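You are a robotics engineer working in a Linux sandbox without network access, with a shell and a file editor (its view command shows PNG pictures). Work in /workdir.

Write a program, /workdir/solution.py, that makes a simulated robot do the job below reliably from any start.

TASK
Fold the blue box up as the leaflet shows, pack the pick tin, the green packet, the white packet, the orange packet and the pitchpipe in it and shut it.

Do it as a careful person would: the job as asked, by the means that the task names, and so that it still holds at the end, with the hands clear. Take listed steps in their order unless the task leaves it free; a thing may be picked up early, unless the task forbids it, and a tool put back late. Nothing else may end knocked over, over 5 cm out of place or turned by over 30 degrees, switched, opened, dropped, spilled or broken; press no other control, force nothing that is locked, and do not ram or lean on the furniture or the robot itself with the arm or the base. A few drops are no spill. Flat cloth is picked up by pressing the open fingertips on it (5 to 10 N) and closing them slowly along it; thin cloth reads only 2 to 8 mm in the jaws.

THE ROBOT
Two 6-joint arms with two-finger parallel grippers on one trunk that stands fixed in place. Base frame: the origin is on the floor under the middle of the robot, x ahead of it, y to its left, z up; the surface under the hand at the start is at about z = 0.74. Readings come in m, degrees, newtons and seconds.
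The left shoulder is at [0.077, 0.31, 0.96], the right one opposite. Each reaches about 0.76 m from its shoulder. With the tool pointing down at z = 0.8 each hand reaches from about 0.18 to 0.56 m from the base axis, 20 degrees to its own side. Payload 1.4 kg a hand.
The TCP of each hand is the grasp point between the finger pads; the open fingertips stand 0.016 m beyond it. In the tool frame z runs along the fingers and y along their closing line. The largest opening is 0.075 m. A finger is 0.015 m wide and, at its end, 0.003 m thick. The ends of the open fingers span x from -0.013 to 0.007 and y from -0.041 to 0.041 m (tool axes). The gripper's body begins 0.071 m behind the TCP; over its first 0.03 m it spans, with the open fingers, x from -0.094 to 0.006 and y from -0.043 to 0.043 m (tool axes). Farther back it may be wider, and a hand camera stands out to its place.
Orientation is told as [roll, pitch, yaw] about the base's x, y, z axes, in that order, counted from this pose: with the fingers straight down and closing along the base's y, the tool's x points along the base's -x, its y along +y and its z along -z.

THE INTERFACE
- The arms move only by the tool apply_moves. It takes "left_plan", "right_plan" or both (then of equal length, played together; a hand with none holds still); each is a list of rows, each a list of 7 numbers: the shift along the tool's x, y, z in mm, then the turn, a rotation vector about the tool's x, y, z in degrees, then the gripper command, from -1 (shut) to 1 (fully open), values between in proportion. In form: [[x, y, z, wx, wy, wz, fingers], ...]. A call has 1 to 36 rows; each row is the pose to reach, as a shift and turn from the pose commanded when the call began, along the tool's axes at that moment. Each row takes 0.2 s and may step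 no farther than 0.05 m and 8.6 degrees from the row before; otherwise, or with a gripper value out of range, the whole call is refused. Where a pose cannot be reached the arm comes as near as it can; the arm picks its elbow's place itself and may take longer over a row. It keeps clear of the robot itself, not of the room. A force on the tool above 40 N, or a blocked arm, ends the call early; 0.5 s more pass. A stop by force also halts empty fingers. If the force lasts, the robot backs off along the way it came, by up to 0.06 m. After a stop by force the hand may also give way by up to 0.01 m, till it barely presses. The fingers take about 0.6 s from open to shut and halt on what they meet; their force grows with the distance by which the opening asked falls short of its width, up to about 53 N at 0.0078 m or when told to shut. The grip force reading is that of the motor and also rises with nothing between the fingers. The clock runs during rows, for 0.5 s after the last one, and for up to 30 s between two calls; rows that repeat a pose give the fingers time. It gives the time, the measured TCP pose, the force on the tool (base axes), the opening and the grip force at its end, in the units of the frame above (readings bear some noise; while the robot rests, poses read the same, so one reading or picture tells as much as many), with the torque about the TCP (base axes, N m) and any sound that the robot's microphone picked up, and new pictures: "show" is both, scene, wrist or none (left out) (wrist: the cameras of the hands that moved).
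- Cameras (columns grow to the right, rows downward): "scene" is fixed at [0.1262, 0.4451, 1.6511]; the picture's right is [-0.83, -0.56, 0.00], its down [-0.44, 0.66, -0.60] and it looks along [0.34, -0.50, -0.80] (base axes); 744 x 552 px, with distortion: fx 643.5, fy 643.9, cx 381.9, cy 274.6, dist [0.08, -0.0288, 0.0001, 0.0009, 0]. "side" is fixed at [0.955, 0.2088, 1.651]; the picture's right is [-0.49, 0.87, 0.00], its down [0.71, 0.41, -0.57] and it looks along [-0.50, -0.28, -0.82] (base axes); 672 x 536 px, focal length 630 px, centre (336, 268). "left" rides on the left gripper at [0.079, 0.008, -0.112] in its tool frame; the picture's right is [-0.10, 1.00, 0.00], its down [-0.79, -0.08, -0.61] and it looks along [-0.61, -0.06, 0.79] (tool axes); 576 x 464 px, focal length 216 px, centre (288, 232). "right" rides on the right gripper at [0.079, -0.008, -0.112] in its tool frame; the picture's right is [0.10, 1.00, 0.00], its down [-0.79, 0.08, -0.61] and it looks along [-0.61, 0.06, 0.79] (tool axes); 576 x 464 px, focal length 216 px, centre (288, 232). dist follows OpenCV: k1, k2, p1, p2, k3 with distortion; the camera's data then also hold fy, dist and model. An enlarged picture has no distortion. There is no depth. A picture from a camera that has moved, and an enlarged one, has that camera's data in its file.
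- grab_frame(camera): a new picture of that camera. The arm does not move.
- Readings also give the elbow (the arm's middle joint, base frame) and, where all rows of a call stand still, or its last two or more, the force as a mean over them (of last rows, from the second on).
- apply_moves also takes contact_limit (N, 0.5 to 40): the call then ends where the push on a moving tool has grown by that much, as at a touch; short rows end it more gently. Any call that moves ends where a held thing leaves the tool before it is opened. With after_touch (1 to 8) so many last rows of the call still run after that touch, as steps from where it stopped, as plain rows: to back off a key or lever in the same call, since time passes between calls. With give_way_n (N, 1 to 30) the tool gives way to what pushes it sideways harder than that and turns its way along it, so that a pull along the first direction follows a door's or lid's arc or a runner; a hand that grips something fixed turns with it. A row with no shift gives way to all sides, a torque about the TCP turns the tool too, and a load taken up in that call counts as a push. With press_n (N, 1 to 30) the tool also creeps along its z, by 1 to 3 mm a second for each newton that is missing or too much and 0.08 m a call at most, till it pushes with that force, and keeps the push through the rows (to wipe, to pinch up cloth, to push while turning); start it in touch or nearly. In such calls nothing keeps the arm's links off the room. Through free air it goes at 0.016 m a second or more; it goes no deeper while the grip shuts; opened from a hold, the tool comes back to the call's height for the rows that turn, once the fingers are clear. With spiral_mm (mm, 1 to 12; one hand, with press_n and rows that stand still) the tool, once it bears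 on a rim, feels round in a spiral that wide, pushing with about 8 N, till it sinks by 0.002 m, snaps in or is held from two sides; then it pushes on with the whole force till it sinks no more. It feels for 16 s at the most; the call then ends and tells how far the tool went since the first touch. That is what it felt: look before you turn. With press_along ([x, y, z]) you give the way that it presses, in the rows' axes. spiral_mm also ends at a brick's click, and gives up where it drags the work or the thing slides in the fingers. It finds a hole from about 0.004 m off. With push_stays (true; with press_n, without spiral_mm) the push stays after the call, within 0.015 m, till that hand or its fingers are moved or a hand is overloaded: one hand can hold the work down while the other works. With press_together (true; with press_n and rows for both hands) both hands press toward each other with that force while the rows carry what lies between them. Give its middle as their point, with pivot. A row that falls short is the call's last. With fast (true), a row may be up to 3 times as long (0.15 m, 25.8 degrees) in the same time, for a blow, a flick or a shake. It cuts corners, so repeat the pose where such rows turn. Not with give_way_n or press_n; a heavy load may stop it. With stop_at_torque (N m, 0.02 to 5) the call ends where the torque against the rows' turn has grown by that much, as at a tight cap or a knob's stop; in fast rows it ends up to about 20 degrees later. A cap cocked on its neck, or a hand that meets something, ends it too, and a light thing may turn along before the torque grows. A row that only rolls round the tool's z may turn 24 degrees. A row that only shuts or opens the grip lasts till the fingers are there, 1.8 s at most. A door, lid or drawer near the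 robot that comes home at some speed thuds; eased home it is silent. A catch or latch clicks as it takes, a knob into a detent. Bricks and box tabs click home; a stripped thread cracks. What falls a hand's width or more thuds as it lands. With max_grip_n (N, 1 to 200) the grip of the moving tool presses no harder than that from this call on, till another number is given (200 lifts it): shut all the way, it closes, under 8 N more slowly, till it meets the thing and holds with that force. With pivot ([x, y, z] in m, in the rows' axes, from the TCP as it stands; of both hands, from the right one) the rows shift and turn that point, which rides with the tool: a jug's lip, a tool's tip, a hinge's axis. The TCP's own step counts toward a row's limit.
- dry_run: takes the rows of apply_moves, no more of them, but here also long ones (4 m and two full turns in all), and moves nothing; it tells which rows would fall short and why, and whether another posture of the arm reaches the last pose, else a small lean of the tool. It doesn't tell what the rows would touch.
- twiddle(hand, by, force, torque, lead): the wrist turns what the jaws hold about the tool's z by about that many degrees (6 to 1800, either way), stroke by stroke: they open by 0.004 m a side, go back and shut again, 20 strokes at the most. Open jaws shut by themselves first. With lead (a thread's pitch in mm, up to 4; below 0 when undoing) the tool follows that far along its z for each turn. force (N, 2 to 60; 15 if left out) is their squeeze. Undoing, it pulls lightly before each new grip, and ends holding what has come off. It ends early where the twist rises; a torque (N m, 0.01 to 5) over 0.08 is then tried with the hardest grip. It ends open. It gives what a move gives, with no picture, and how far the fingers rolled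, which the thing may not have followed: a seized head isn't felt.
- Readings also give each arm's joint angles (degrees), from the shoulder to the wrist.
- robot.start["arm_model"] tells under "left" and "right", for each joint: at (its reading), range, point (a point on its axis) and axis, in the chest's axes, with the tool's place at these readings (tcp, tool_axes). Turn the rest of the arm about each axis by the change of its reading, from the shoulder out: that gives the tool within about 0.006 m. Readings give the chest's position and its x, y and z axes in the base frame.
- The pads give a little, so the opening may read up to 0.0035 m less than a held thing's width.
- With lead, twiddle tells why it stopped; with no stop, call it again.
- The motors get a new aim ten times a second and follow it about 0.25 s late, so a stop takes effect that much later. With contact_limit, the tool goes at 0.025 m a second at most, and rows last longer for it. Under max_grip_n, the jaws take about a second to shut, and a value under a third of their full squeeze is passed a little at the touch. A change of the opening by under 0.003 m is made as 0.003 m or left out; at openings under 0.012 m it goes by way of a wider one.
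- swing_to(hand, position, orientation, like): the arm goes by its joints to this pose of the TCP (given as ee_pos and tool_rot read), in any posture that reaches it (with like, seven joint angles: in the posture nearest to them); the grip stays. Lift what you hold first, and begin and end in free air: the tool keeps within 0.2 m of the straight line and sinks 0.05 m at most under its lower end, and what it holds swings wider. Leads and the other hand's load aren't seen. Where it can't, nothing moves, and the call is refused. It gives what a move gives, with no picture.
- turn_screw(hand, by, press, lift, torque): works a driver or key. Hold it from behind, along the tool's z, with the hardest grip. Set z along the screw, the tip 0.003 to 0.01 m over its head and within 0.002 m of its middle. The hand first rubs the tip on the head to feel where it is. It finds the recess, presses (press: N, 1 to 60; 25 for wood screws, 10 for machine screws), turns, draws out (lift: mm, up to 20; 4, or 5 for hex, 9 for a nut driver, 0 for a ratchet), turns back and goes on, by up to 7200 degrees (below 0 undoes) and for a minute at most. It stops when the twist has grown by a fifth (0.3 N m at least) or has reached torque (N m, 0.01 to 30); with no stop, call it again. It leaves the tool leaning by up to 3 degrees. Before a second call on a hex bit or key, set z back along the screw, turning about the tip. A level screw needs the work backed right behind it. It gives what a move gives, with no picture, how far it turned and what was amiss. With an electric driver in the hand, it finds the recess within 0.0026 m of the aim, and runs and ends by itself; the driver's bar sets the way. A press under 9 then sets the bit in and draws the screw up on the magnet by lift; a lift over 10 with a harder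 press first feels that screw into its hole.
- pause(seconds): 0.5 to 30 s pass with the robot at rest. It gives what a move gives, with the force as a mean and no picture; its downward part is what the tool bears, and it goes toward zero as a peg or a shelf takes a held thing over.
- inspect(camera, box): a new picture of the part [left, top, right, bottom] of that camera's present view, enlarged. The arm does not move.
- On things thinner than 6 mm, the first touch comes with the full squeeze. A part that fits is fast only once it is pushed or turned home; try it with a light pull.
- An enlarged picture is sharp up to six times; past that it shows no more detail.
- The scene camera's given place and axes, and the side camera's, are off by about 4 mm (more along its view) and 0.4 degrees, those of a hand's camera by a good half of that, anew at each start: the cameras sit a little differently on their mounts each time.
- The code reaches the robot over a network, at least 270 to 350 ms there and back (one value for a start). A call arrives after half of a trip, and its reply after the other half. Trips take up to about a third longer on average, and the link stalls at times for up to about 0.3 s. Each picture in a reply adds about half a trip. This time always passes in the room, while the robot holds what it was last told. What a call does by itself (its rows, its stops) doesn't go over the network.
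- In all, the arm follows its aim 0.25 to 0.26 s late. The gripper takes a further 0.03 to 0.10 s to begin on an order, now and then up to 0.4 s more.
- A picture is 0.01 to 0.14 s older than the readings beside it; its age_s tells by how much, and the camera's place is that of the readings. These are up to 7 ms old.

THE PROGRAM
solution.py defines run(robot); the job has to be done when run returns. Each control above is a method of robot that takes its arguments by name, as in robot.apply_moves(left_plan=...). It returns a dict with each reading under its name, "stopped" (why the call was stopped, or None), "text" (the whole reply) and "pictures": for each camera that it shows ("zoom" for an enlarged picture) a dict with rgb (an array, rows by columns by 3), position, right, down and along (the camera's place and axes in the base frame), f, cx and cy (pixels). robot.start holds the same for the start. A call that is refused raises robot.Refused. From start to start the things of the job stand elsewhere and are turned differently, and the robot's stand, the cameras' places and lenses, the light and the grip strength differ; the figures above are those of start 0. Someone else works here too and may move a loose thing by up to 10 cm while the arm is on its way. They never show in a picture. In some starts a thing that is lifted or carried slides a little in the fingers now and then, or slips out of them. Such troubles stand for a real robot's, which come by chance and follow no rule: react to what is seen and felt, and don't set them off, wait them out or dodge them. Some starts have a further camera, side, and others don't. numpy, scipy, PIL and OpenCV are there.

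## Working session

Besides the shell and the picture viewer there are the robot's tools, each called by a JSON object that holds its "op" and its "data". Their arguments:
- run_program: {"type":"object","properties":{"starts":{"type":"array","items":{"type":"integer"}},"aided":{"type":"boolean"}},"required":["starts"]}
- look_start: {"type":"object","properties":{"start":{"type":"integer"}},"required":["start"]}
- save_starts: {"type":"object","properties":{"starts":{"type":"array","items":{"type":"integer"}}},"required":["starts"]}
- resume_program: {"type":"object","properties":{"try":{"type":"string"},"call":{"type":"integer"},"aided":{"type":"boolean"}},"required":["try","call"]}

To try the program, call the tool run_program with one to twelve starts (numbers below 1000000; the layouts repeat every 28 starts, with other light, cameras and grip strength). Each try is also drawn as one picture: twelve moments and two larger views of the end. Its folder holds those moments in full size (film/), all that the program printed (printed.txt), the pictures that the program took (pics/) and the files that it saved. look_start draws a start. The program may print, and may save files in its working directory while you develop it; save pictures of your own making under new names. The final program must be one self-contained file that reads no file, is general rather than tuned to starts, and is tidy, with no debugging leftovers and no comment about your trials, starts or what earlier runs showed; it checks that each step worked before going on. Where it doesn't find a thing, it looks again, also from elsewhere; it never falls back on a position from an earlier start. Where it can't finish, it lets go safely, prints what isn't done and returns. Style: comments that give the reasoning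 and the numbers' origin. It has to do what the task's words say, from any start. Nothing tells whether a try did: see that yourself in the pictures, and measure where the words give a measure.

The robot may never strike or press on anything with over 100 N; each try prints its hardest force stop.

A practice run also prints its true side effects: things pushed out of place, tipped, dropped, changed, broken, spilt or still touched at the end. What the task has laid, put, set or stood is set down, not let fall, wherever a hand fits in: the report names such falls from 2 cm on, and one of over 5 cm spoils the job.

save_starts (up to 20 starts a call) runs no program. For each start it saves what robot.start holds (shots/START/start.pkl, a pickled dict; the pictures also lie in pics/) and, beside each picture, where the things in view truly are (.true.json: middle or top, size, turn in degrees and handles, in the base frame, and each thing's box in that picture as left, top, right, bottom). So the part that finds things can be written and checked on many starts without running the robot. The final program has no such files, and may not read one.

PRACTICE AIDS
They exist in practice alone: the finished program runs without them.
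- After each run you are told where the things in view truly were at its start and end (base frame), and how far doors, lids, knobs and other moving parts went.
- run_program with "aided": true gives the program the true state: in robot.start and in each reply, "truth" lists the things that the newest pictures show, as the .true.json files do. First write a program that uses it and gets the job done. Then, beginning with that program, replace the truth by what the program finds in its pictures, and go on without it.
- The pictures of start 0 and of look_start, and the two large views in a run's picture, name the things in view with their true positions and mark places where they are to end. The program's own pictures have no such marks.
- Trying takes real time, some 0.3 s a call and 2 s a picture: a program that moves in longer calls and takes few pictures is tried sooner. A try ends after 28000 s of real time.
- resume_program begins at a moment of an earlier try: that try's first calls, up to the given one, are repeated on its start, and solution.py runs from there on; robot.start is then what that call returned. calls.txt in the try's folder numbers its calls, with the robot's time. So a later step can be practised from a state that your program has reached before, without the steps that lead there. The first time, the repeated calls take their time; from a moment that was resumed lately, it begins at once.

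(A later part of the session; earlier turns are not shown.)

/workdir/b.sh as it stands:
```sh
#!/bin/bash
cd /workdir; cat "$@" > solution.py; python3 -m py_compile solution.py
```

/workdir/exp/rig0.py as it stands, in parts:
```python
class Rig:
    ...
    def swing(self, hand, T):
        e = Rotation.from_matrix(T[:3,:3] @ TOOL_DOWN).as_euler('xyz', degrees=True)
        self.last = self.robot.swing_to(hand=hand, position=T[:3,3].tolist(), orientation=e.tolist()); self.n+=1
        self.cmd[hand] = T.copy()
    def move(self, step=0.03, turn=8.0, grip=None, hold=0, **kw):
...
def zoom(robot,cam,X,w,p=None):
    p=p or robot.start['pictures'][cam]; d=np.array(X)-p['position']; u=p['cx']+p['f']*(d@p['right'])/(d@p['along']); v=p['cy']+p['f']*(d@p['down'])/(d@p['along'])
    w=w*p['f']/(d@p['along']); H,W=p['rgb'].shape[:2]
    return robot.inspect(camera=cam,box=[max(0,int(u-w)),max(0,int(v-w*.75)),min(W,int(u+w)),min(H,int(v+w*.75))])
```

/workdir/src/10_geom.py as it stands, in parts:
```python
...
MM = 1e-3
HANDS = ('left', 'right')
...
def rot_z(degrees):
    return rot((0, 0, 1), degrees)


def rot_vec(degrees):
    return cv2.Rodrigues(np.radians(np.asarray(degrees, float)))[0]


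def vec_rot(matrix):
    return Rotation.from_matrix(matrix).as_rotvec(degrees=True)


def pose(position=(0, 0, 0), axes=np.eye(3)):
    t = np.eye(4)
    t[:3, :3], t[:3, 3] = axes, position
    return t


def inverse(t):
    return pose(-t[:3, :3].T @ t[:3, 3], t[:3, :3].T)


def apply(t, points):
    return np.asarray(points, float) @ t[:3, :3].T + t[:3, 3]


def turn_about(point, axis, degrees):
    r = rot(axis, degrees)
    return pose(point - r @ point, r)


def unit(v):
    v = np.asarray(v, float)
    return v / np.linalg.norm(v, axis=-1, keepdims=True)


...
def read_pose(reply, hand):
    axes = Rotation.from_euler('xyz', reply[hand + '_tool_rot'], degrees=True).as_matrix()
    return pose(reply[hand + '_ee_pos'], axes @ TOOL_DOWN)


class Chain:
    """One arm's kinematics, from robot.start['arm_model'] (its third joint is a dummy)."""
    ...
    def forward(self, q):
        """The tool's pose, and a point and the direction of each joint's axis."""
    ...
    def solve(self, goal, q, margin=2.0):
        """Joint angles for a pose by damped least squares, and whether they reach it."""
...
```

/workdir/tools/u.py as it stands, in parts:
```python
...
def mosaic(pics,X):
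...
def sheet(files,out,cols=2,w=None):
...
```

{"op": "run_program", "data": {"starts": [0,5], "aided": true}}

```text
start 0: the program ran to its end; ended at 90 s after 38 calls; force stops 0; side effects: none; picture: runs/006_start0/film.png
truly, at the start (base frame, m): blue box middle [0.43, -0.06, 0.741], turned -85.0 degrees; pick tin middle [0.619, 0.153, 0.748], turned -83.0 degrees; blue box inside top [0.432, -0.06, 0.743], turned -85.0 degrees; green packet middle [0.54, 0.152, 0.749], turned 97.0 degrees; white packet middle [0.37, 0.199, 0.748], turned 78.0 degrees; orange packet middle [0.446, -0.323, 0.75], turned 163.0 degrees; pitchpipe middle [0.589, -0.294, 0.748], turned -115.0 degrees; hand brush middle [0.405, 0.385, 0.889], turned -88.0 degrees; blue box right front ear middle [0.344, -0.178, 0.741], turned to -0.0 degrees (shut 90.0, open 0.0); blue box wall top middle [0.309, -0.071, 0.741], turned to -0.0 degrees (shut 90.0, open 0.0); blue box inner wall middle [0.282, -0.074, 0.741], turned to 0.0 degrees (shut 90.0, open 0.0); blue box front wall middle [0.336, -0.069, 0.741], turned to -0.0 degrees (shut 90.0, open 0.0); blue box right side middle [0.441, -0.169, 0.741], turned to 0.0 degrees (shut 90.0, open 0.0); sponge middle [0.402, 0.675, 0.866]; blue box left front ear middle [0.323, 0.041, 0.741], turned to -0.0 degrees (shut 90.0, open 0.0); blue box left side middle [0.42, 0.05, 0.741], turned to 0.0 degrees (shut 90.0, open 0.0)
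truly, at the end (base frame, m): blue box middle [0.43, -0.06, 0.741], turned -85.0 degrees; pick tin middle [0.619, 0.153, 0.748], turned -83.0 degrees; blue box inside top [0.432, -0.06, 0.743], turned -85.0 degrees; green packet middle [0.54, 0.152, 0.749], turned 97.0 degrees; white packet middle [0.37, 0.199, 0.748], turned 78.0 degrees; orange packet middle [0.446, -0.323, 0.75], turned 163.0 degrees; pitchpipe middle [0.589, -0.294, 0.748], turned -115.0 degrees; hand brush middle [0.405, 0.385, 0.889], turned -88.0 degrees; blue box right front ear middle [0.344, -0.178, 0.741], turned to -0.0 degrees (shut 90.0, open 0.0); blue box right side middle [0.441, -0.169, 0.741], turned to 0.0 degrees (shut 90.0, open 0.0); blue box wall top middle [0.309, -0.071, 0.741], turned to -0.0 degrees (shut 90.0, open 0.0); blue box front wall middle [0.336, -0.069, 0.741], turned to -0.0 degrees (shut 90.0, open 0.0); blue box inner wall middle [0.282, -0.074, 0.741], turned to 0.0 degrees (shut 90.0, open 0.0); blue box left front ear middle [0.323, 0.041, 0.741], turned to -0.0 degrees (shut 90.0, open 0.0); blue box left side middle [0.42, 0.05, 0.741], turned to 0.0 degrees (shut 90.0, open 0.0); blue box right back ear middle [0.535, -0.16, 0.741], turned to 0.0 degrees (shut 90.0, open 0.0)
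truly, parts that move: blue box right front ear turns from 90 (shut) to 0 (open) degrees: -0 at the start, -0 to -0 on the way, -0 at the end; blue box wall top turns from 90 (shut) to 0 (open) degrees: -0 at the start, -0 to -0 on the way, -0 at the end; blue box inner wall turns from 90 (shut) to 0 (open) degrees: 0 at the start, 0 to 0 on the way, 0 at the end; blue box front wall turns from 90 (shut) to 0 (open) degrees: -0 at the start, -0 to -0 on the way, -0 at the end; blue box right side turns from 90 (shut) to 0 (open) degrees: 0 at the start, 0 to 0 on the way, 0 at the end; blue box left front ear turns from 90 (shut) to 0 (open) degrees: -0 at the start, -0 to -0 on the way, -0 at the end; blue box left side turns from 90 (shut) to 0 (open) degrees: 0 at the start, 0 to 0 on the way, 0 at the end; blue box right back ear turns from 90 (shut) to 0 (open) degrees: 0 at the start, 0 to 0 on the way, 0 at the end

start 5: the program ran to its end; ended at 90 s after 38 calls; force stops 0; side effects: none; picture: runs/006_start5/film.png
truly, at the start (base frame, m): blue box middle [0.445, -0.033, 0.741], turned -89.0 degrees; pick tin middle [0.483, 0.184, 0.748], turned -4.0 degrees; blue box inside top [0.447, -0.033, 0.743], turned -89.0 degrees; green packet middle [0.613, 0.202, 0.749], turned -117.0 degrees; white packet middle [0.4, 0.199, 0.748], turned -169.0 degrees; orange packet middle [0.45, -0.349, 0.75], turned -139.0 degrees; pitchpipe middle [0.604, -0.327, 0.748], turned 1.0 degrees; hand brush middle [0.405, 0.385, 0.889], turned -88.0 degrees; blue box right front ear middle [0.35, -0.145, 0.741], turned to -0.0 degrees (shut 90.0, open 0.0); sponge middle [0.402, 0.675, 0.866]; blue box inner wall middle [0.296, -0.037, 0.741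], turned to 0.0 degrees (shut 90.0, open 0.0); blue box wall top middle [0.323, -0.036, 0.741], turned to -0.0 degrees (shut 90.0, open 0.0); blue box front wall middle [0.35, -0.035, 0.741], turned to -0.0 degrees (shut 90.0, open 0.0); blue box right side middle [0.448, -0.143, 0.741], turned to 0.0 degrees (shut 90.0, open 0.0); sanding block middle [0.485, 0.675, 0.865], turned -84.0 degrees; maple blank middle [0.574, 0.57, 0.862], turned -90.0 degrees
truly, at the end (base frame, m): blue box middle [0.445, -0.033, 0.741], turned -89.0 degrees; pick tin middle [0.483, 0.184, 0.748], turned -4.0 degrees; blue box inside top [0.447, -0.033, 0.743], turned -89.0 degrees; green packet middle [0.613, 0.202, 0.749], turned -117.0 degrees; white packet middle [0.4, 0.199, 0.748], turned -169.0 degrees; orange packet middle [0.45, -0.349, 0.75], turned -139.0 degrees; pitchpipe middle [0.604, -0.327, 0.748], turned 1.0 degrees; hand brush middle [0.405, 0.385, 0.889], turned -88.0 degrees; blue box right front ear middle [0.35, -0.145, 0.741], turned to -0.0 degrees (shut 90.0, open 0.0); blue box left front ear middle [0.345, 0.075, 0.741], turned to -0.0 degrees (shut 90.0, open 0.0); blue box right side middle [0.448, -0.143, 0.741], turned to 0.0 degrees (shut 90.0, open 0.0); blue box left side middle [0.442, 0.077, 0.741], turned to 0.0 degrees (shut 90.0, open 0.0); blue box wall top middle [0.323, -0.036, 0.741], turned to -0.0 degrees (shut 90.0, open 0.0); blue box front wall middle [0.35, -0.035, 0.741], turned to -0.0 degrees (shut 90.0, open 0.0); blue box inner wall middle [0.296, -0.037, 0.741], turned to 0.0 degrees (shut 90.0, open 0.0); blue box right back ear middle [0.542, -0.14, 0.741], turned to 0.0 degrees (shut 90.0, open 0.0)
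truly, parts that move: blue box right front ear turns from 90 (shut) to 0 (open) degrees: -0 at the start, -0 to -0 on the way, -0 at the end; blue box inner wall turns from 90 (shut) to 0 (open) degrees: 0 at the start, 0 to 0 on the way, 0 at the end; blue box wall top turns from 90 (shut) to 0 (open) degrees: -0 at the start, -0 to -0 on the way, -0 at the end; blue box front wall turns from 90 (shut) to 0 (open) degrees: -0 at the start, -0 to -0 on the way, -0 at the end; blue box right side turns from 90 (shut) to 0 (open) degrees: 0 at the start, 0 to 0 on the way, 0 at the end; blue box right back ear turns from 90 (shut) to 0 (open) degrees: 0 at the start, 0 to 0 on the way, 0 at the end; blue box back wall turns from 90 (shut) to 0 (open) degrees: -0 at the start, -0 to -0 on the way, -0 at the end; blue box left front ear turns from 90 (shut) to 0 (open) degrees: -0 at the start, -0 to -0 on the way, -0 at the end
```

```bash
cd /workdir; ls runs/*/ | tail -18
```

```text
runs/006_start0/:
calib.pkl
calls.txt
film
film.png
pics
printed.txt
solution.py

runs/006_start5/:
calib.pkl
calls.txt
film
film.png
pics
printed.txt
solution.py
```

```bash
cd /workdir; cat > src/20_box.py <<'E'


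# --------------------------------------------------------------------------- the box

# The blank in its own frame, in mm, measured in rectified close-ups: the origin is on the table
# under the floor's middle, x points to the lid, y to the left. The creases lie in the middle of
# the card's thickness. A panel is (parent, point on its crease, the crease's direction, outline);
# a positive angle lifts it off the table.
CARD = 3.0


def make_panels():
    def both_halves(half):
        return half + [(x, -y) for x, y in reversed(half)]

    panels = {
        'floor': (None, None, None, both_halves([(-71.5, 86.5), (71.5, 86.5)])),
        'front': ('floor', (-71.5, 0), (0, 1), both_halves([(-118.6, 87.5), (-71.5, 87.5)])),
        'top': ('front', (-118.6, 0), (0, 1), both_halves([(-125.3, 83.4), (-118.6, 83.4)])),
        'inner': ('top', (-125.3, 0), (0, 1), both_halves(
            [(-170.7, 29), (-173.7, 31), (-173.7, 63), (-170.7, 65), (-170.7, 80.4), (-125.3, 83.2)])),
        'back': ('floor', (71.5, 0), (0, -1), both_halves([(71.5, 86.5), (119, 86.5)])),
        'lid': ('back', (119, 0), (0, -1), both_halves([(119, 81.8), (251.5, 81.8)])),
        'flap': ('lid', (251.5, 0), (0, -1), both_halves([(251.5, 76.5), (289.9, 65)])),
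    }
    for side, s in (('left', 1), ('right', -1)):
        def mirrored(points):
            return [(x, s * y) for x, y in points][::s]

        panels[side + ' side'] = ('floor', (0, s * 86.5), (s, 0), mirrored(
            [(-69, 86.5), (-69, 133.2), (69, 133.2), (69, 86.5)]))
        panels[side + ' front ear'] = (side + ' side', (-68, 0), (0, 1), mirrored(
            [(-128.4, 89.4), (-128.4, 121), (-108.3, 131.4), (-68, 131.4), (-68, 89.4)]))
        panels[side + ' back ear'] = (side + ' side', (68, 0), (0, -1), mirrored(
            [(68, 89.4), (68, 131.4), (103, 131.4), (122.4, 121), (122.4, 89.4)]))
        panels[side + ' wing'] = ('lid', (0, s * 81.8), (s, 0), mirrored(
            [(125, 81.8), (126.8, 90.3), (131.6, 97.4), (140.2, 104.8), (151.6, 112.4),
             (167.5, 120.3), (229.4, 120.3), (244.3, 81.8)]))
    return {name: (parent, point and np.array([*point, CARD / 2]) * MM,
                   axis and np.array([*axis, 0.0]), np.array(outline, float) * MM)
            for name, (parent, point, axis, outline) in panels.items()}


PANELS = make_panels()
SLOTS = [np.array([(-67, s * 29), (-62.8, s * 29), (-62.8, s * 66), (-67, s * 66)])[::s] * MM
         for s in (1, -1)]


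def panel_poses(angles):
    """For each panel, the motion from its place in the flat blank to its folded place."""
    poses = {}
    for name, (parent, point, axis, _) in PANELS.items():
        poses[name] = np.eye(4) if parent is None else \
            poses[parent] @ turn_about(point, axis, angles.get(name, 0.0))
    return poses


def inside(outline, xy):
    """Which points lie within an outline (crossing count)."""
    a, b = outline, np.roll(outline, -1, 0)
    x, y = xy[..., 0, None], xy[..., 1, None]
    crossing = a[:, 0] + (y - a[:, 1]) * (b[:, 0] - a[:, 0]) / (b[:, 1] - a[:, 1] + 1e-12)
    return (((a[:, 1] > y) != (b[:, 1] > y)) & (x < crossing)).sum(-1) % 2 == 1


def rim_samples(spacing=0.004):
    """Points along each panel's rim: (points, outward directions, is it a cut and not a crease)."""
    rims = {}
    for name, (*_, outline) in PANELS.items():
        points, outward = [], []
        for loop in [outline] + (SLOTS if name == 'floor' else []):
            for a, b in zip(loop, np.roll(loop, -1, 0)):
                n = int(np.linalg.norm(b - a) / spacing)
                points += [a + (b - a) * (i + 0.5) / n for i in range(n)]
                outward += [unit([a[1] - b[1], b[0] - a[0]])] * n
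        points, outward = np.array(points), np.array(outward)
        beyond = points + 0.0012 * outward
        crease = np.any([inside(other[3], beyond) for key, other in PANELS.items()
                         if key != name and key != 'floor'], 0)
        if name != 'floor':
            crease |= inside(PANELS['floor'][3], beyond)
        zeros = np.zeros((len(points), 1))
        rims[name] = np.hstack([points, zeros + CARD / 2 * MM]), np.hstack([outward, zeros]), ~crease
    return rims


RIMS = rim_samples()
E
cat > src/30_vision.py <<'E'


# --------------------------------------------------------------------------- pictures

class View:
    """A picture with its camera. `pose` has the picture's right, down and along as its axes."""

    def __init__(self, picture, name=''):
        self.name, self.rgb = name, np.asarray(picture['rgb'])
        axes = np.array([picture['right'], picture['down'], picture['along']]).T
        self.pose = pose(picture['position'], Rotation.from_matrix(axes).as_matrix())
        self.focal = np.array([picture['f'], picture.get('fy', picture['f'])])
        # The given centre counts from the picture's corner, array indices from a pixel's middle.
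        self.centre = np.array([picture['cx'], picture['cy']]) - 0.5
        self.dist = np.array(picture.get('dist', np.zeros(5)), float)
        smooth = cv2.GaussianBlur(self.rgb.astype(np.float32), (0, 0), 0.7)
        self.smooth = smooth
        self.blue = smooth[..., 2] - smooth[..., 0]
        self.tint = self.blue / (smooth.sum(2) + 20)
        grey = (np.abs(self.tint) < 0.07).astype(np.uint8)
        grey = cv2.morphologyEx(grey, cv2.MORPH_OPEN, np.ones((5, 5), np.uint8))
        self.hidden = cv2.dilate(grey, np.ones((5, 5), np.uint8)).astype(np.float32)

    def pixels(self, local):
        """Pixels of points given in the camera's own frame."""
        xy = local[..., :2] / np.maximum(local[..., 2:], 1e-3)
        if self.dist.any():
            k1, k2, p1, p2, k3 = self.dist
            x, y = xy[..., 0], xy[..., 1]
            r = np.minimum(x * x + y * y, 1.5)
            s = 1 + r * (k1 + r * (k2 + r * k3))
            xy = np.stack([x * s + 2 * p1 * x * y + p2 * (r + 2 * x * x),
                           y * s + p1 * (r + 2 * y * y) + 2 * p2 * x * y], -1)
        return xy * self.focal + self.centre

    def project(self, points):
        return self.pixels(apply(inverse(self.pose), points))

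    def rays(self, pixels):
        """Directions, in the camera's own frame, of the rays through these pixels."""
        pixels = np.asarray(pixels, float)
        xy = (pixels - self.centre) / self.focal
        ones = np.ones(xy.shape[:-1] + (1,))
        for _ in range(5 if self.dist.any() else 0):
            xy = xy + (pixels - self.pixels(np.concatenate([xy, ones], -1))) / self.focal
        return np.concatenate([xy, ones], -1)

    def on_level(self, pixels, z):
        """Where the rays through these pixels meet the level z."""
        d = self.rays(pixels) @ self.pose[:3, :3].T
        return self.pose[:3, 3] + d * ((z - self.pose[2, 3]) / d[..., 2:])

    def within(self, pixels, margin=2):
        size = np.array(self.rgb.shape[1::-1])
        return np.all((pixels > margin) & (pixels < size - 1 - margin), -1)


def sample(image, pixels):
    """Interpolated values at an array of pixels (rows x columns x 2)."""
    pixels = np.asarray(pixels, np.float32)
    return cv2.remap(image, pixels[..., 0], pixels[..., 1], cv2.INTER_LINEAR,
                     borderMode=cv2.BORDER_REPLICATE)


def first_hit(to_camera, rays):
    """Index and depth of the panel whose face each ray meets first (-1: none)."""
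    depth, index = np.full(len(rays), np.inf), np.full(len(rays), -1)
    for i, (name, t) in enumerate(to_camera.items()):
        back = inverse(t)
        eye, d = back[:3, 3], rays @ t[:3, :3]
        face = CARD * MM if eye[2] > 0 else 0.0
        along = (face - eye[2]) / (d[:, 2] + 1e-12)
        xy = eye[:2] + along[:, None] * d[:, :2]
        hit = (along > 0) & (along < depth) & inside(PANELS[name][3], xy)
        if name == 'floor':
            hit &= ~(inside(SLOTS[0], xy) | inside(SLOTS[1], xy))
        depth[hit], index[hit] = along[hit], i
    return index, depth


def visible_rims(view, to_camera):
    """The rim points at which the picture should turn from blue to something else."""
    names, points, pixels, normals, cut_width = [], [], [], [], []
    for i, (name, t) in enumerate(to_camera.items()):
        rim, outward, cut = RIMS[name]
        eye = inverse(t)[:3, 3]
        up = np.array([0, 0, math.copysign(CARD / 2 * MM, eye[2])])
        local = apply(t, rim + up)
        at = view.pixels(local)
        along = view.pixels(apply(t, rim + up + 0.001 * np.cross(outward, [0, 0, 1]))) - at
        normal = unit(along[:, ::-1] * [1, -1] + 1e-9)
        out = ((view.pixels(apply(t, rim + up + 0.001 * outward)) - at) * normal).sum(1)
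        normal *= np.sign(out)[:, None]
        width = ((view.pixels(apply(t, rim - up)) - at) * normal).sum(1)
        keep = view.within(at, 4) & (local[:, 2] > 0.03) & (np.abs(out) > 0.12)
        names.append(np.full(keep.sum(), i))
        points.append((rim + up)[keep])
        pixels.append(at[keep])
        normals.append(normal[keep])
        cut_width.append(np.where(cut, width, 0)[keep])
    names, points, pixels, normals, cut_width = map(np.concatenate, (names, points, pixels, normals, cut_width))
    own = first_hit(to_camera, view.rays(pixels - 1.2 * normals))[0] == names
    free = first_hit(to_camera, view.rays(pixels + 2.0 * normals))[0] < 0
    free &= first_hit(to_camera, view.rays(pixels + 4.0 * normals))[0] < 0
    keep = own & (free | (cut_width > 2.0))
    return names[keep], points[keep], pixels[keep], normals[keep]


def find_rims(view, pixels, normals, reach):
    """How far along each normal the blue ends (px), and whether that was found."""
    steps = np.arange(-reach - 2, reach + 2.01, 0.5)
    line = pixels[:, None] + steps[None, :, None] * normals[:, None]
    blue, tint, hidden = (sample(image, line) for image in (view.blue, view.tint, view.hidden))
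    fall = blue[:, 2:-4 - 0] - blue[:, 6:]
    fall = blue[:, 2:-6] - blue[:, 6:-2]
    before = blue[:, :-8]
    good = (tint[:, :-8] > 0.12) & (fall > 0.35 * before) & (hidden[:, 4:-4] + hidden[:, 8:] < 0.1)
    good[:, 1:-1] &= (fall[:, 1:-1] >= fall[:, :-2]) & (fall[:, 1:-1] >= fall[:, 2:])
    good[:, [0, -1]] = False
    offsets = steps[4:-4]
    best = np.argmin(np.where(good, np.abs(offsets), 1e9), 1).clip(1, len(offsets) - 2)
    rows = np.arange(len(pixels))
    a, b, c = (fall[rows, best + k] for k in (-1, 0, 1))
    fine = np.clip(0.25 * (a - c) / (a - 2 * b + c - 1e-6), -0.25, 0.25)
    return offsets[best] + fine, good[rows, best]
E
cat > exp/t_cal.py <<'E'
import sys,pickle
exec(''.join(open(f'/workdir/src/{f}.py').read() for f in('10_geom','20_box','30_vision')))
def fitcam(view,B,angles={}):
    pp=panel_poses(angles); names=list(pp)
    C=view.pose.copy()
    for reach in (30,20,12,8,5,3,2,2):
        tc={n:inverse(C)@B@t for n,t in pp.items()}
        idx,pts,pix,nor=visible_rims(view,tc)
        off,ok=find_rims(view,pix,nor,reach)
        W=np.array([apply(B@pp[names[i]],p) for i,p in zip(idx[ok],pts[ok])]); tgt=(pix+off[:,None]*nor)[ok]; n=nor[ok]
        def f(x):
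            c=C@pose(x[:3]*MM,rot_vec(x[3:]))
            return np.r_[((view.pixels(apply(inverse(c),W))-tgt)*n).sum(1), x[:3]*0.02*reach]
        s=least_squares(f,np.zeros(6),loss='cauchy',f_scale=max(reach/4,.4)); C=C@pose(s.x[:3]*MM,rot_vec(s.x[3:]))
    return C,np.median(np.abs(s.fun)),ok.sum(),len(ok)
if __name__=='__main__':
  for d in sys.argv[1:]:
    start,data=pickle.load(open(d+'/calib.pkl','rb'))
    bx=[t for t in start['truth'] if t['name']=='blue box'][0]
    B=pose([*bx['centre'][:2],0.74],rot_z(bx['yaw']+90)); out=[]
    for h,r in data:
        v=View(r['pictures'][h]); C,e,n,N=fitcam(v,B)
        T=read_pose(r,h); M=inverse(T)@v.pose; Tt=C@inverse(M)
        tip=np.array([0,0,0.016])
        print(h,np.round(np.array(r[h+'_joint angles'])[Chain.USED]),'tip',np.round((apply(Tt,tip)-apply(T,tip))*1000,1),'rot',np.round(vec_rot(Tt[:3,:3]@T[:3,:3].T),1),round(e,2),n,N)
        out.append((h,np.array(r[h+'_joint angles'])[Chain.USED],T,Tt,e,n))
    pickle.dump((start['arm_model'],start,out),open(d+'/fit.pkl','wb'))
E
time python3 exp/t_cal.py runs/006_start0 runs/006_start5
```

```text
right [ 33.  70.  39.  73.  91. -37.] tip [2.7 1.3 0.9] rot [-0.2 -2.2  0.2] 0.17 250 337
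right [ 10.  33. 107.  16.  68.  55.] tip [-1.1  1.   1.8] rot [-1.4 -1.8 -0.2] 0.1 209 257
right [30. 48. 83. 47. 85. -7.] tip [2.  1.1 1.2] rot [-0.6 -2.2  0.1] 0.17 254 362
right [18. 49. 82. 32. 70. 22.] tip [ 0.5 -0.2  0.6] rot [-1.2 -2.1 -0.1] 0.1 174 244
right [15. 35. 86. 49. 80. 17.] tip [0.3 1.  1. ] rot [-1.  -2.1  0.1] 0.12 234 297
right [ 18.  50.  74.  45.  55. -19.] tip [ 2.  -1.7 -0.5] rot [-0.9 -2.3 -0.2] 0.16 257 319
right [ 16.  25. 107.  45.  81.  50.] tip [-0.3  1.4  1.2] rot [-1.2 -2.1  0.3] 0.12 256 335
right [ 32.  24. 120.   2.  95.  59.] tip [-0.4  0.   4.4] rot [-0.7 -2.  -0.5] 0.09 228 278
right [ 26.  46.  86.  36.  66. -16.] tip [1.3 0.6 0.6] rot [-0.7 -2.4  0. ] 0.15 226 297
right [ 25.  33. 100.  46.  84. -46.] tip [1.5 3.  2.3] rot [-0.4 -2.2  0.5] 0.16 313 375
right [ 20.  50.  69.  71.  78. -60.] tip [3.8 1.5 0.5] rot [-0.6 -2.5  0.5] 0.14 289 347
right [ 12.  44.  81.  58.  50. -44.] tip [ 0.4  0.5 -1.8] rot [-1.  -2.2  0.4] 0.14 318 348
right [  9.  14. 122.  23.  67.  23.] tip [-0.6  0.2  2.4] rot [-1.4 -2.1 -0.3] 0.1 231 315
right [ 23.  25. 107.  46.  90.  61.] tip [0.9 1.2 2. ] rot [-1.  -2.3  0.2] 0.16 287 333
right [ 25.  20. 110.  23.  85.  34.] tip [ 0.9 -0.6  2.7] rot [-0.9 -2.1 -0.6] 0.09 252 285
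right [16. 67. 38. 64. 72. 40.] tip [1.9 0.4 1.8] rot [-1.1 -2.5  0. ] 0.11 169 212
left [ 19.  33. 116.   3.  76.  39.] tip [ 0.7 -0.6  4.6] rot [ 0.4 -2.1  1.1] 0.1 167 244
left [ 38.  28. 123.   0.  85.  40.] tip [-1.9 -2.7  4.6] rot [-0.1 -2.   0.8] 0.11 248 318
left [ 25.  28. 100.  31.  97.  45.] tip [ 0.7 -3.2  5.2] rot [ 0.1 -2.4  0.7] 0.09 192 212
left [13. 66. 42. 63. 57. 27.] tip [ 0.9 -1.9  0.5] rot [ 1.3 -1.8  0.6] 0.1 174 223
left [ 21.  29. 106.  22.  71.   5.] tip [-0.4 -2.5  2.8] rot [ 0.4 -1.9  1. ] 0.1 254 339
left [38. 32. 94. 19. 98. 43.] tip [-3.3 -4.7  5.4] rot [-0.6 -2.1  0.8] 0.08 207 217
left [30. 48. 62. 60. 94. 38.] tip [ 1.3 -3.6  2.3] rot [ 0.5 -2.5  0.9] 0.09 177 226
left [ 31.  36. 109.  10.  64.  -2.] tip [-0.5 -1.   3.5] rot [ 0.4 -1.8  1.1] 0.12 292 395
left [ 40.  51.  60.  67.  66. -22.] tip [-1.5 -4.4 -1.1] rot [ 0.5 -2.1  0.6] 0.12 263 292
left [29. 49. 67. 46. 85. 43.] tip [-0.8 -4.6  1.9] rot [ 0.3 -2.2  0.6] 0.09 185 230
left [ 33.  23. 130.  -2.  90.  68.] tip [-0.3 -0.5  5.8] rot [-0.  -2.   1.1] 0.1 233 308
left [22. 36. 88. 54. 73. 15.] tip [ 0.5 -3.3  1.5] rot [ 1.1 -2.5  0.5] 0.09 231 368
left [ 17.  63.  56.  60.  58. -28.] tip [-0.  -3.4 -0.4] rot [ 1.1 -2.   0.2] 0.09 266 388
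left [ 36.  47.  73.  54.  78. -43.] tip [-2.5 -4.8  0.8] rot [ 0.3 -2.1  0.5] 0.12 292 339
left [16. 47. 87. 28. 73. 57.] tip [ 0.7 -1.8  1.5] rot [ 0.8 -2.   0.6] 0.1 197 212
left [21. 47. 71. 35. 66. 34.] tip [ 0.1 -1.6  1.8] rot [ 0.5 -1.7  1. ] 0.11 188 213
right [ 33.  71.  37.  74.  91. -36.] tip [-5.2 -0.7  1.2] rot [ 0.4 -0.8 -2.7] 0.18 265 396
right [ 10.  33. 107.  16.  68.  55.] tip [-4.2  1.6  6.2] rot [ 0.8 -0.1 -2. ] 0.08 204 260
right [30. 48. 82. 47. 85. -8.] tip [-6.4  1.8  3. ] rot [ 0.3 -0.5 -2.5] 0.15 236 386
right [18. 49. 82. 32. 70. 21.] tip [-4.8  0.6  4.7] rot [ 0.4  0.  -2.2] 0.1 179 252
right [15. 35. 86. 49. 80. 16.] tip [-5.3  3.6  3.8] rot [ 0.7 -0.5 -2.4] 0.08 200 309
right [ 18.  50.  74.  45.  55. -19.] tip [-5.3 -2.5  3.8] rot [ 0.2  0.4 -2.1] 0.13 250 342
right [ 17.  24. 107.  46.  80.  50.] tip [-2.8  4.2  4.5] rot [ 0.2 -0.7 -2.5] 0.12 270 332
right [ 32.  24. 121.   2.  95.  58.] tip [-4.9  2.6  5.3] rot [ 1.2 -0.5 -1.8] 0.11 213 295
right [ 26.  46.  86.  35.  66. -15.] tip [-5.7 -1.2  3.3] rot [ 0.1  0.1 -2.3] 0.15 270 371
right [ 25.  34. 100.  46.  84. -46.] tip [-7.4  0.5  3.1] rot [ 0.1 -0.5 -2.6] 0.13 241 356
right [ 20.  50.  69.  71.  78. -61.] tip [-5.1 -0.8  3.3] rot [-0.2 -0.9 -2.7] 0.13 243 354
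right [ 12.  44.  81.  57.  50. -44.] tip [-6.  -1.4  3.4] rot [-0.1  0.4 -1.8] 0.16 326 386
right [  9.  14. 122.  23.  67.  23.] tip [-6.3  2.5  6.8] rot [ 0.7 -0.2 -2.1] 0.08 197 311
right [ 23.  25. 108.  46.  90.  61.] tip [-1.7  4.1  3.8] rot [ 0.5 -1.1 -2.7] 0.15 301 331
right [ 25.  21. 110.  23.  85.  34.] tip [-4.9  1.7  4.4] rot [ 1.  -0.4 -2.3] 0.08 243 297
right [16. 67. 39. 64. 72. 40.] tip [-2.3  0.2  4.7] rot [ 0.4 -0.3 -2.5] 0.11 179 227
left [ 19.  32. 117.   2.  76.  39.] tip [0.7 0.5 3.7] rot [-0.4 -2.  -1.9] 0.08 209 308
left [ 38.  28. 123.   1.  85.  40.] tip [-1.5 -1.2  2.5] rot [-0.6 -1.6 -2.1] 0.11 271 330
left [ 25.  28. 100.  30.  96.  45.] tip [ 0.6 -1.8  2.6] rot [-0.8 -1.3 -2.1] 0.11 224 229
left [13. 66. 43. 63. 57. 27.] tip [ 0.9 -1.   2.1] rot [-0.9 -2.6 -1.7] 0.1 176 231
left [ 21.  30. 106.  21.  71.   4.] tip [ 0.9 -1.7  3.1] rot [-0.7 -2.  -2.1] 0.1 275 357
left [38. 32. 94. 19. 98. 42.] tip [-3.1 -2.9  2.4] rot [-0.4 -1.2 -2.4] 0.08 214 227
left [29. 48. 61. 61. 94. 38.] tip [-0.1 -2.6  0.9] rot [-0.9 -1.3 -1.8] 0.08 210 265
left [ 30.  36. 110.   9.  64.  -2.] tip [1.3 0.3 3.1] rot [-0.9 -2.1 -1.8] 0.13 296 386
left [ 40.  51.  61.  67.  65. -22.] tip [ 0.5 -4.5 -1. ] rot [-1.6 -1.5 -1.6] 0.12 210 225
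left [29. 49. 67. 46. 85. 43.] tip [-1.  -2.8  1.3] rot [-0.9 -1.4 -2.3] 0.08 186 235
left [ 33.  23. 130.  -2.  90.  69.] tip [-2.  -0.8  3.3] rot [-0.4 -1.4 -2.1] 0.08 201 304
left [22. 36. 89. 53. 73. 15.] tip [ 1.2 -2.6  1.3] rot [-1.1 -2.  -1.8] 0.08 225 349
left [ 17.  63.  55.  61.  58. -28.] tip [ 3.1 -2.6  0.2] rot [-1.4 -2.5 -1.7] 0.09 286 399
left [ 36.  46.  73.  53.  77. -43.] tip [ 1.  -5.  -0.3] rot [-1.5 -1.3 -1.9] 0.11 289 325
left [16. 47. 87. 27. 73. 57.] tip [-0.6 -1.4  2.1] rot [-0.7 -1.9 -2.2] 0.09 193 233
left [21. 47. 70. 35. 66. 34.] tip [0.4 0.3 2.7] rot [-0.6 -2.1 -1.9] 0.1 196 222
real	0m11.569s
user	0m9.780s
sys	0m0.466s
```

```bash
cd /workdir; cat > exp/t_cal2.py <<'E'
import sys,pickle
exec(''.join(open(f'/workdir/src/{f}.py').read() for f in('10_geom','20_box','30_vision')))
np.set_printoptions(precision=2,suppress=True,linewidth=200)
def grav(ch,q):
    t,p,a=ch.forward(q)
    coms=[(p[1]+p[2])/2,(p[2]+p[3])/2,(p[3]+p[4])/2,p[5],apply(t,[-.044,0,-.11])]; m=[1.5,1.0,.45,.35,.7]
    tau=np.zeros(6)
    for j in range(1,6):
        for k in range(j-1,5): tau[j]+=np.cross(coms[k]-p[j],[0,0,-9.8*m[k]])@a[j]
    return tau
for d in sys.argv[1:]:
    _,start,out=pickle.load(open(d+'/fit.pkl','rb'))
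    for hand in HANDS:
        ch=Chain(start,hand); o=[x for x in out if x[0]==hand]
        Q=np.array([ch.solve(x[2],x[1],0)[0] for x in o]); print(hand,'fk-vs-read q',np.abs(Q-np.array([x[1] for x in o])).max(0))
        G=np.array([grav(ch,q) for q in Q]); D=np.sign(np.diff(Q,axis=0,prepend=Q[:1]))
        for mode in ('off','off+cam','+grav','+grav+dir','+gain'):
            def f(x,raw=False):
                r=[]
                for q,g,dd,z in zip(Q,G,D,o):
                    dq=x[:6].copy()
                    if 'grav' in mode: dq+=x[12:18]*g
                    if 'dir' in mode: dq+=x[18:24]*dd
                    if 'gain' in mode: dq+=x[24:30]*(q-Q.mean(0))/100
                    T=ch.forward(q+dq)[0]
                    if mode!='off': T=T@pose(x[6:9]*MM,rot_vec(x[9:12]))
                    T=pose([x[30]*MM,x[31]*MM,0])@turn_about(np.array([.43,-.05,0]),(0,0,1),x[32])@T
                    r.append(np.r_[(apply(z[3],[0,0,.016])-apply(T,[0,0,.016]))*1000,3*vec_rot(z[3][:3,:3]@T[:3,:3].T)])
                if raw: return np.array(r)
                return np.r_[np.ravel(r),x[:6]*.1,x[6:9]*.2,x[9:12]*2,x[12:30]*.3,x[30:]*2]
            s=least_squares(f,np.zeros(33)); r=f(s.x,True)
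            print('  ',mode,'rms',r.std(0)*[1,1,1,1/3,1/3,1/3],'off',s.x[:6],'cam',s.x[6:12], s.x[12:18] if 'grav' in mode else '',s.x[18:24] if 'dir' in mode else '',s.x[24:30] if 'gain' in mode else '')
E
python3 exp/t_cal2.py runs/006_start0 runs/006_start5
```

```text
left fk-vs-read q [0.08 0.16 0.22 0.16 0.11 0.08]
   off rms [1.13 1.21 1.26 0.12 0.13 0.19] off [ 0.93 -1.18  1.51 -2.16  1.68  0.86] cam [ 0. -0.  0.  0. -0. -0.]   
   off+cam rms [1.05 0.8  0.95 0.17 0.14 0.19] off [ 0.96 -0.57  1.31 -2.27  1.7   0.82] cam [-1.05 -1.13 -3.55  0.1  -0.25  0.01]   
   +grav rms [0.84 0.86 0.9  0.17 0.14 0.17] off [ 0.91 -1.46  1.26 -2.17  1.46  0.83] cam [-1.38 -1.03 -1.89  0.05 -0.37  0.01] [ 0.    0.05  0.08  0.08  1.46 -0.  ]  
   +grav+dir rms [0.78 0.82 0.82 0.18 0.12 0.13] off [ 0.91 -1.53  1.1  -2.24  1.51  0.81] cam [-1.18 -0.8  -1.93 -0.03 -0.26  0.  ] [ 0.    0.05  0.13 -0.13  0.75 -0.  ] [-0.01 -0.06  0.02 -0.02 -0.11 -0.09] 
   +gain rms [0.62 0.83 0.96 0.16 0.12 0.18] off [ 0.93 -1.23  1.98 -2.35  1.67  0.97] cam [-1.09 -0.68 -1.58  0.02 -0.28  0.  ]   [ 0.92 -0.29 -0.98 -0.77 -0.75 -0.21]
right fk-vs-read q [0.1  0.18 0.29 0.15 0.1  0.07]
   off rms [0.78 1.05 1.21 0.14 0.17 0.13] off [ 0.66 -0.91  1.01 -1.66  1.47 -0.71] cam [ 0. -0.  0.  0. -0. -0.]   
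   off+cam rms [0.53 1.06 0.84 0.09 0.16 0.15] off [ 0.67 -0.48  0.97 -1.94  1.37 -0.55] cam [ 0.5   0.22 -2.96  0.17 -0.21 -0.  ]   
   +grav rms [0.51 0.94 0.66 0.09 0.16 0.15] off [ 0.63 -1.59  1.69 -1.84  1.4  -0.6 ] cam [ 0.54  0.19 -1.03  0.12 -0.19 -0.  ] [-0.    0.08 -0.14  0.53  0.15  0.  ]  
   +grav+dir rms [0.43 0.58 0.62 0.12 0.13 0.12] off [ 0.61 -1.5   1.7  -1.86  1.39 -0.53] cam [ 0.59  0.08 -1.67  0.16 -0.22 -0.  ] [ 0.    0.08 -0.15  0.34 -0.05  0.  ] [-0.11 -0.06 -0.03 -0.04 -0.1  -0.03] 
   +gain rms [0.56 0.77 0.72 0.09 0.15 0.13] off [ 0.67 -0.69  1.08 -1.84  1.42 -0.57] cam [ 0.19  0.19 -2.18  0.12 -0.23 -0.  ]   [-1.08  0.3  -0.37 -0.8  -0.49 -0.02]
left fk-vs-read q [0.06 0.06 0.12 0.12 0.09 0.1 ]
   off rms [1.01 0.96 0.81 0.15 0.14 0.17] off [ 0.11 -0.74  1.14 -1.87 -0.69 -1.98] cam [-0.  0.  0. -0. -0.  0.]   
   off+cam rms [1.   0.81 0.74 0.17 0.14 0.17] off [ 0.18 -0.47  0.98 -1.87 -0.71 -1.9 ] cam [-0.29  0.18 -1.48 -0.03 -0.14  0.  ]   
   +grav rms [0.84 0.88 0.75 0.18 0.13 0.16] off [ 0.14 -1.01  0.85 -1.82 -0.87 -1.9 ] cam [-0.56  0.22 -0.32 -0.04 -0.21  0.  ] [0.   0.02 0.07 0.08 1.13 0.  ]  
   +grav+dir rms [0.78 0.85 0.72 0.18 0.12 0.13] off [ 0.15 -1.04  0.69 -1.86 -0.83 -1.91] cam [-0.49  0.44 -0.47 -0.1  -0.13  0.  ] [-0.    0.03  0.12 -0.11  0.61  0.  ] [-0.02 -0.05 -0.01 -0.05 -0.08 -0.07] 
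   +gain rms [0.67 0.87 0.78 0.17 0.11 0.16] off [ 0.16 -0.99  1.51 -1.94 -0.69 -1.78] cam [-0.33  0.52  0.04 -0.05 -0.15  0.  ]   [ 0.72 -0.45 -0.9  -0.76 -0.65 -0.2 ]
right fk-vs-read q [0.06 0.16 0.19 0.1  0.09 0.08]
   off rms [1.23 1.72 1.65 0.13 0.15 0.15] off [ 0.23 -1.14  1.1  -0.68 -0.03  1.84] cam [ 0.  0.  0. -0.  0. -0.]   
   off+cam rms [0.59 0.8  0.94 0.14 0.15 0.17] off [ 0.09 -0.46  1.22 -1.45  0.03  1.7 ] cam [ 2.04  2.71 -5.17 -0.07 -0.05 -0.02]   
   +grav rms [0.52 0.69 0.62 0.14 0.15 0.17] off [ 0.03 -1.9   1.68 -1.38 -0.01  1.7 ] cam [ 1.97  2.44 -3.1  -0.04 -0.03 -0.01] [-0.    0.1  -0.05  0.32  0.18  0.  ]  
   +grav+dir rms [0.48 0.58 0.6  0.16 0.14 0.15] off [ 0.04 -1.94  1.73 -1.44  0.04  1.78] cam [ 1.96  2.37 -3.37 -0.02 -0.05 -0.01] [-0.    0.1  -0.05  0.31 -0.27  0.  ] [-0.03 -0.07 -0.05  0.01 -0.1  -0.07] 
   +gain rms [0.46 0.64 0.7  0.14 0.15 0.15] off [ 0.07 -0.95  1.6  -1.44  0.02  1.74] cam [ 1.92  2.23 -3.58 -0.04 -0.01 -0.01]   [-0.09  0.44 -0.63 -0.73 -0.11 -0.23]
```

```bash
cd /workdir; cat > exp/e2.py <<'E'
import pickle
def run(robot):
    g=Rig(robot); data=[]
    p=robot.start['pictures']['side']; P=np.array([0.53,-0.06,0.85])
    v=unit(P-p['position']); z=unit(np.array([0,0,-1.])-v*(-v[2]))
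    for x in (v,np.cross(v,z),-np.cross(v,z)):
        T=pose(P,np.array([x,np.cross(z,x),z]).T)
        g.swing('right',T)
        for gr in (1,0,-1):
            r=g.move(grip={'right':gr},hold=3)
            q=zoom(robot,'side',apply(T,[-.02,0,-.06]),0.12)
            data.append((r,q['pictures']['zoom']))
            if gr==-1:
                q=zoom(robot,'side',apply(T,[0,0,-.015]),0.06); data.append((r,q['pictures']['zoom']))
    pickle.dump(data,open('f.pkl','wb'))
E
./b.sh src/10_geom.py exp/rig0.py exp/e2.py
```

```text
(no output)
```

{"op": "run_program", "data": {"starts": [0]}}

```text
start 0: the program ran to its end; ended at 30 s after 24 calls; force stops 0; side effects: none; picture: runs/007_start0/film.png
truly, at the start (base frame, m): blue box middle [0.43, -0.06, 0.741], turned -85.0 degrees; pick tin middle [0.619, 0.153, 0.748], turned -83.0 degrees; blue box inside top [0.432, -0.06, 0.743], turned -85.0 degrees; green packet middle [0.54, 0.152, 0.749], turned 97.0 degrees; white packet middle [0.37, 0.199, 0.748], turned 78.0 degrees; orange packet middle [0.446, -0.323, 0.75], turned 163.0 degrees; pitchpipe middle [0.589, -0.294, 0.748], turned -115.0 degrees; hand brush middle [0.405, 0.385, 0.889], turned -88.0 degrees; blue box right front ear middle [0.344, -0.178, 0.741], turned to -0.0 degrees (shut 90.0, open 0.0); blue box wall top middle [0.309, -0.071, 0.741], turned to -0.0 degrees (shut 90.0, open 0.0); blue box inner wall middle [0.282, -0.074, 0.741], turned to 0.0 degrees (shut 90.0, open 0.0); blue box front wall middle [0.336, -0.069, 0.741], turned to -0.0 degrees (shut 90.0, open 0.0); blue box right side middle [0.441, -0.169, 0.741], turned to 0.0 degrees (shut 90.0, open 0.0); sponge middle [0.402, 0.675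, 0.866]; blue box left front ear middle [0.323, 0.041, 0.741], turned to -0.0 degrees (shut 90.0, open 0.0); blue box left side middle [0.42, 0.05, 0.741], turned to 0.0 degrees (shut 90.0, open 0.0)
truly, at the end (base frame, m): blue box middle [0.43, -0.06, 0.741], turned -85.0 degrees; pick tin middle [0.619, 0.153, 0.748], turned -83.0 degrees; blue box inside top [0.432, -0.06, 0.743], turned -85.0 degrees; green packet middle [0.54, 0.152, 0.749], turned 97.0 degrees; white packet middle [0.37, 0.199, 0.748], turned 78.0 degrees; orange packet middle [0.446, -0.323, 0.75], turned 163.0 degrees; pitchpipe middle [0.589, -0.294, 0.748], turned -115.0 degrees; blue box back wall middle [0.525, -0.051, 0.741], turned to -0.0 degrees (shut 90.0, open 0.0); blue box lid middle [0.615, -0.043, 0.741], turned to -0.0 degrees (shut 90.0, open 0.0); blue box right back ear middle [0.535, -0.16, 0.741], turned to 0.0 degrees (shut 90.0, open 0.0); blue box left back ear middle [0.514, 0.059, 0.741], turned to 0.0 degrees (shut 90.0, open 0.0); blue box right lid wing middle [0.627, -0.142, 0.741], turned to 0.0 degrees (shut 90.0, open 0.0); blue box right side middle [0.441, -0.169, 0.741], turned to 0.0 degrees (shut 90.0, open 0.0); blue box left lid wing middle [0.609, 0.057, 0.741], turned to 0.0 degrees (shut 90.0, open 0.0); blue box left side middle [0.42, 0.05, 0.741], turned to 0.0 degrees (shut 90.0, open 0.0); hand brush middle [0.405, 0.385, 0.889], turned -88.0 degrees
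truly, parts that move: blue box right front ear turns from 90 (shut) to 0 (open) degrees: -0 at the start, -0 to -0 on the way, -0 at the end; blue box wall top turns from 90 (shut) to 0 (open) degrees: -0 at the start, -0 to -0 on the way, -0 at the end; blue box inner wall turns from 90 (shut) to 0 (open) degrees: 0 at the start, 0 to 0 on the way, 0 at the end; blue box front wall turns from 90 (shut) to 0 (open) degrees: -0 at the start, -0 to -0 on the way, -0 at the end; blue box right side turns from 90 (shut) to 0 (open) degrees: 0 at the start, 0 to 0 on the way, 0 at the end; blue box left front ear turns from 90 (shut) to 0 (open) degrees: -0 at the start, -0 to -0 on the way, -0 at the end; blue box left side turns from 90 (shut) to 0 (open) degrees: 0 at the start, 0 to 0 on the way, 0 at the end; blue box back wall turns from 90 (shut) to 0 (open) degrees: -0 at the start, -0 to -0 on the way, -0 at the end
```

```bash
cd /workdir; d=$(ls -d runs/*|tail -1); python3 - $d <<'E'
import sys; sys.path.insert(0,'tools')
from u import *
exec(open('src/10_geom.py').read())
data=pickle.load(open(sys.argv[1]+'/f.pkl','rb'))
ch=Chain(pickle.load(open('shots/0/start.pkl','rb')),'right')
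ims=[]
for k in (0,2,3,4,6,7):
    r,p=data[k]; T=read_pose(r,'right')
    q=np.array(r['right_joint angles'])[Chain.USED]; q=ch.solve(T,q,0)[0]; T=ch.forward(q+[0.66,-0.91,1.01,-1.66,1.47,-0.71])[0]
    fine=k%4==3
    S=8000 if fine else 3200
    u0,z0=(-.045,-.055) if fine else (-.12,-.16)
    u,z=np.meshgrid(u0+np.arange(640)/S,z0+np.arange(640)/S)
    L=np.stack([0*u,u+(0 if not fine else .005),z],-1) if k<4 else np.stack([u,0*u,z],-1)
    if k<4 and not fine: L[...,1]+=.02
    im=mosaic([p],apply(T,L))[:,:,::-1]; im=(255*(im/255.)**.6).astype(np.uint8).copy()
    st=10 if fine else 20
    for m in range(-200,200,st):
        x=int((m/1000-(L[0,0,1] if k<4 else L[0,0,0]))*S); cv2.line(im,(x,0),(x,640),(0,255,255) if m==0 else (0,200,0),1); cv2.putText(im,str(m),(x+2,12),0,.4,(0,0,255),1)
        y=int((m/1000-z0)*S); cv2.line(im,(0,y),(640,y),(0,255,255) if m==0 else (0,200,0),1); cv2.putText(im,str(m),(2,y-2),0,.4,(0,0,255),1)
    ims.append(im)
sheet(ims,'v/a.jpg',3)
E
```

```text
(no output)
```

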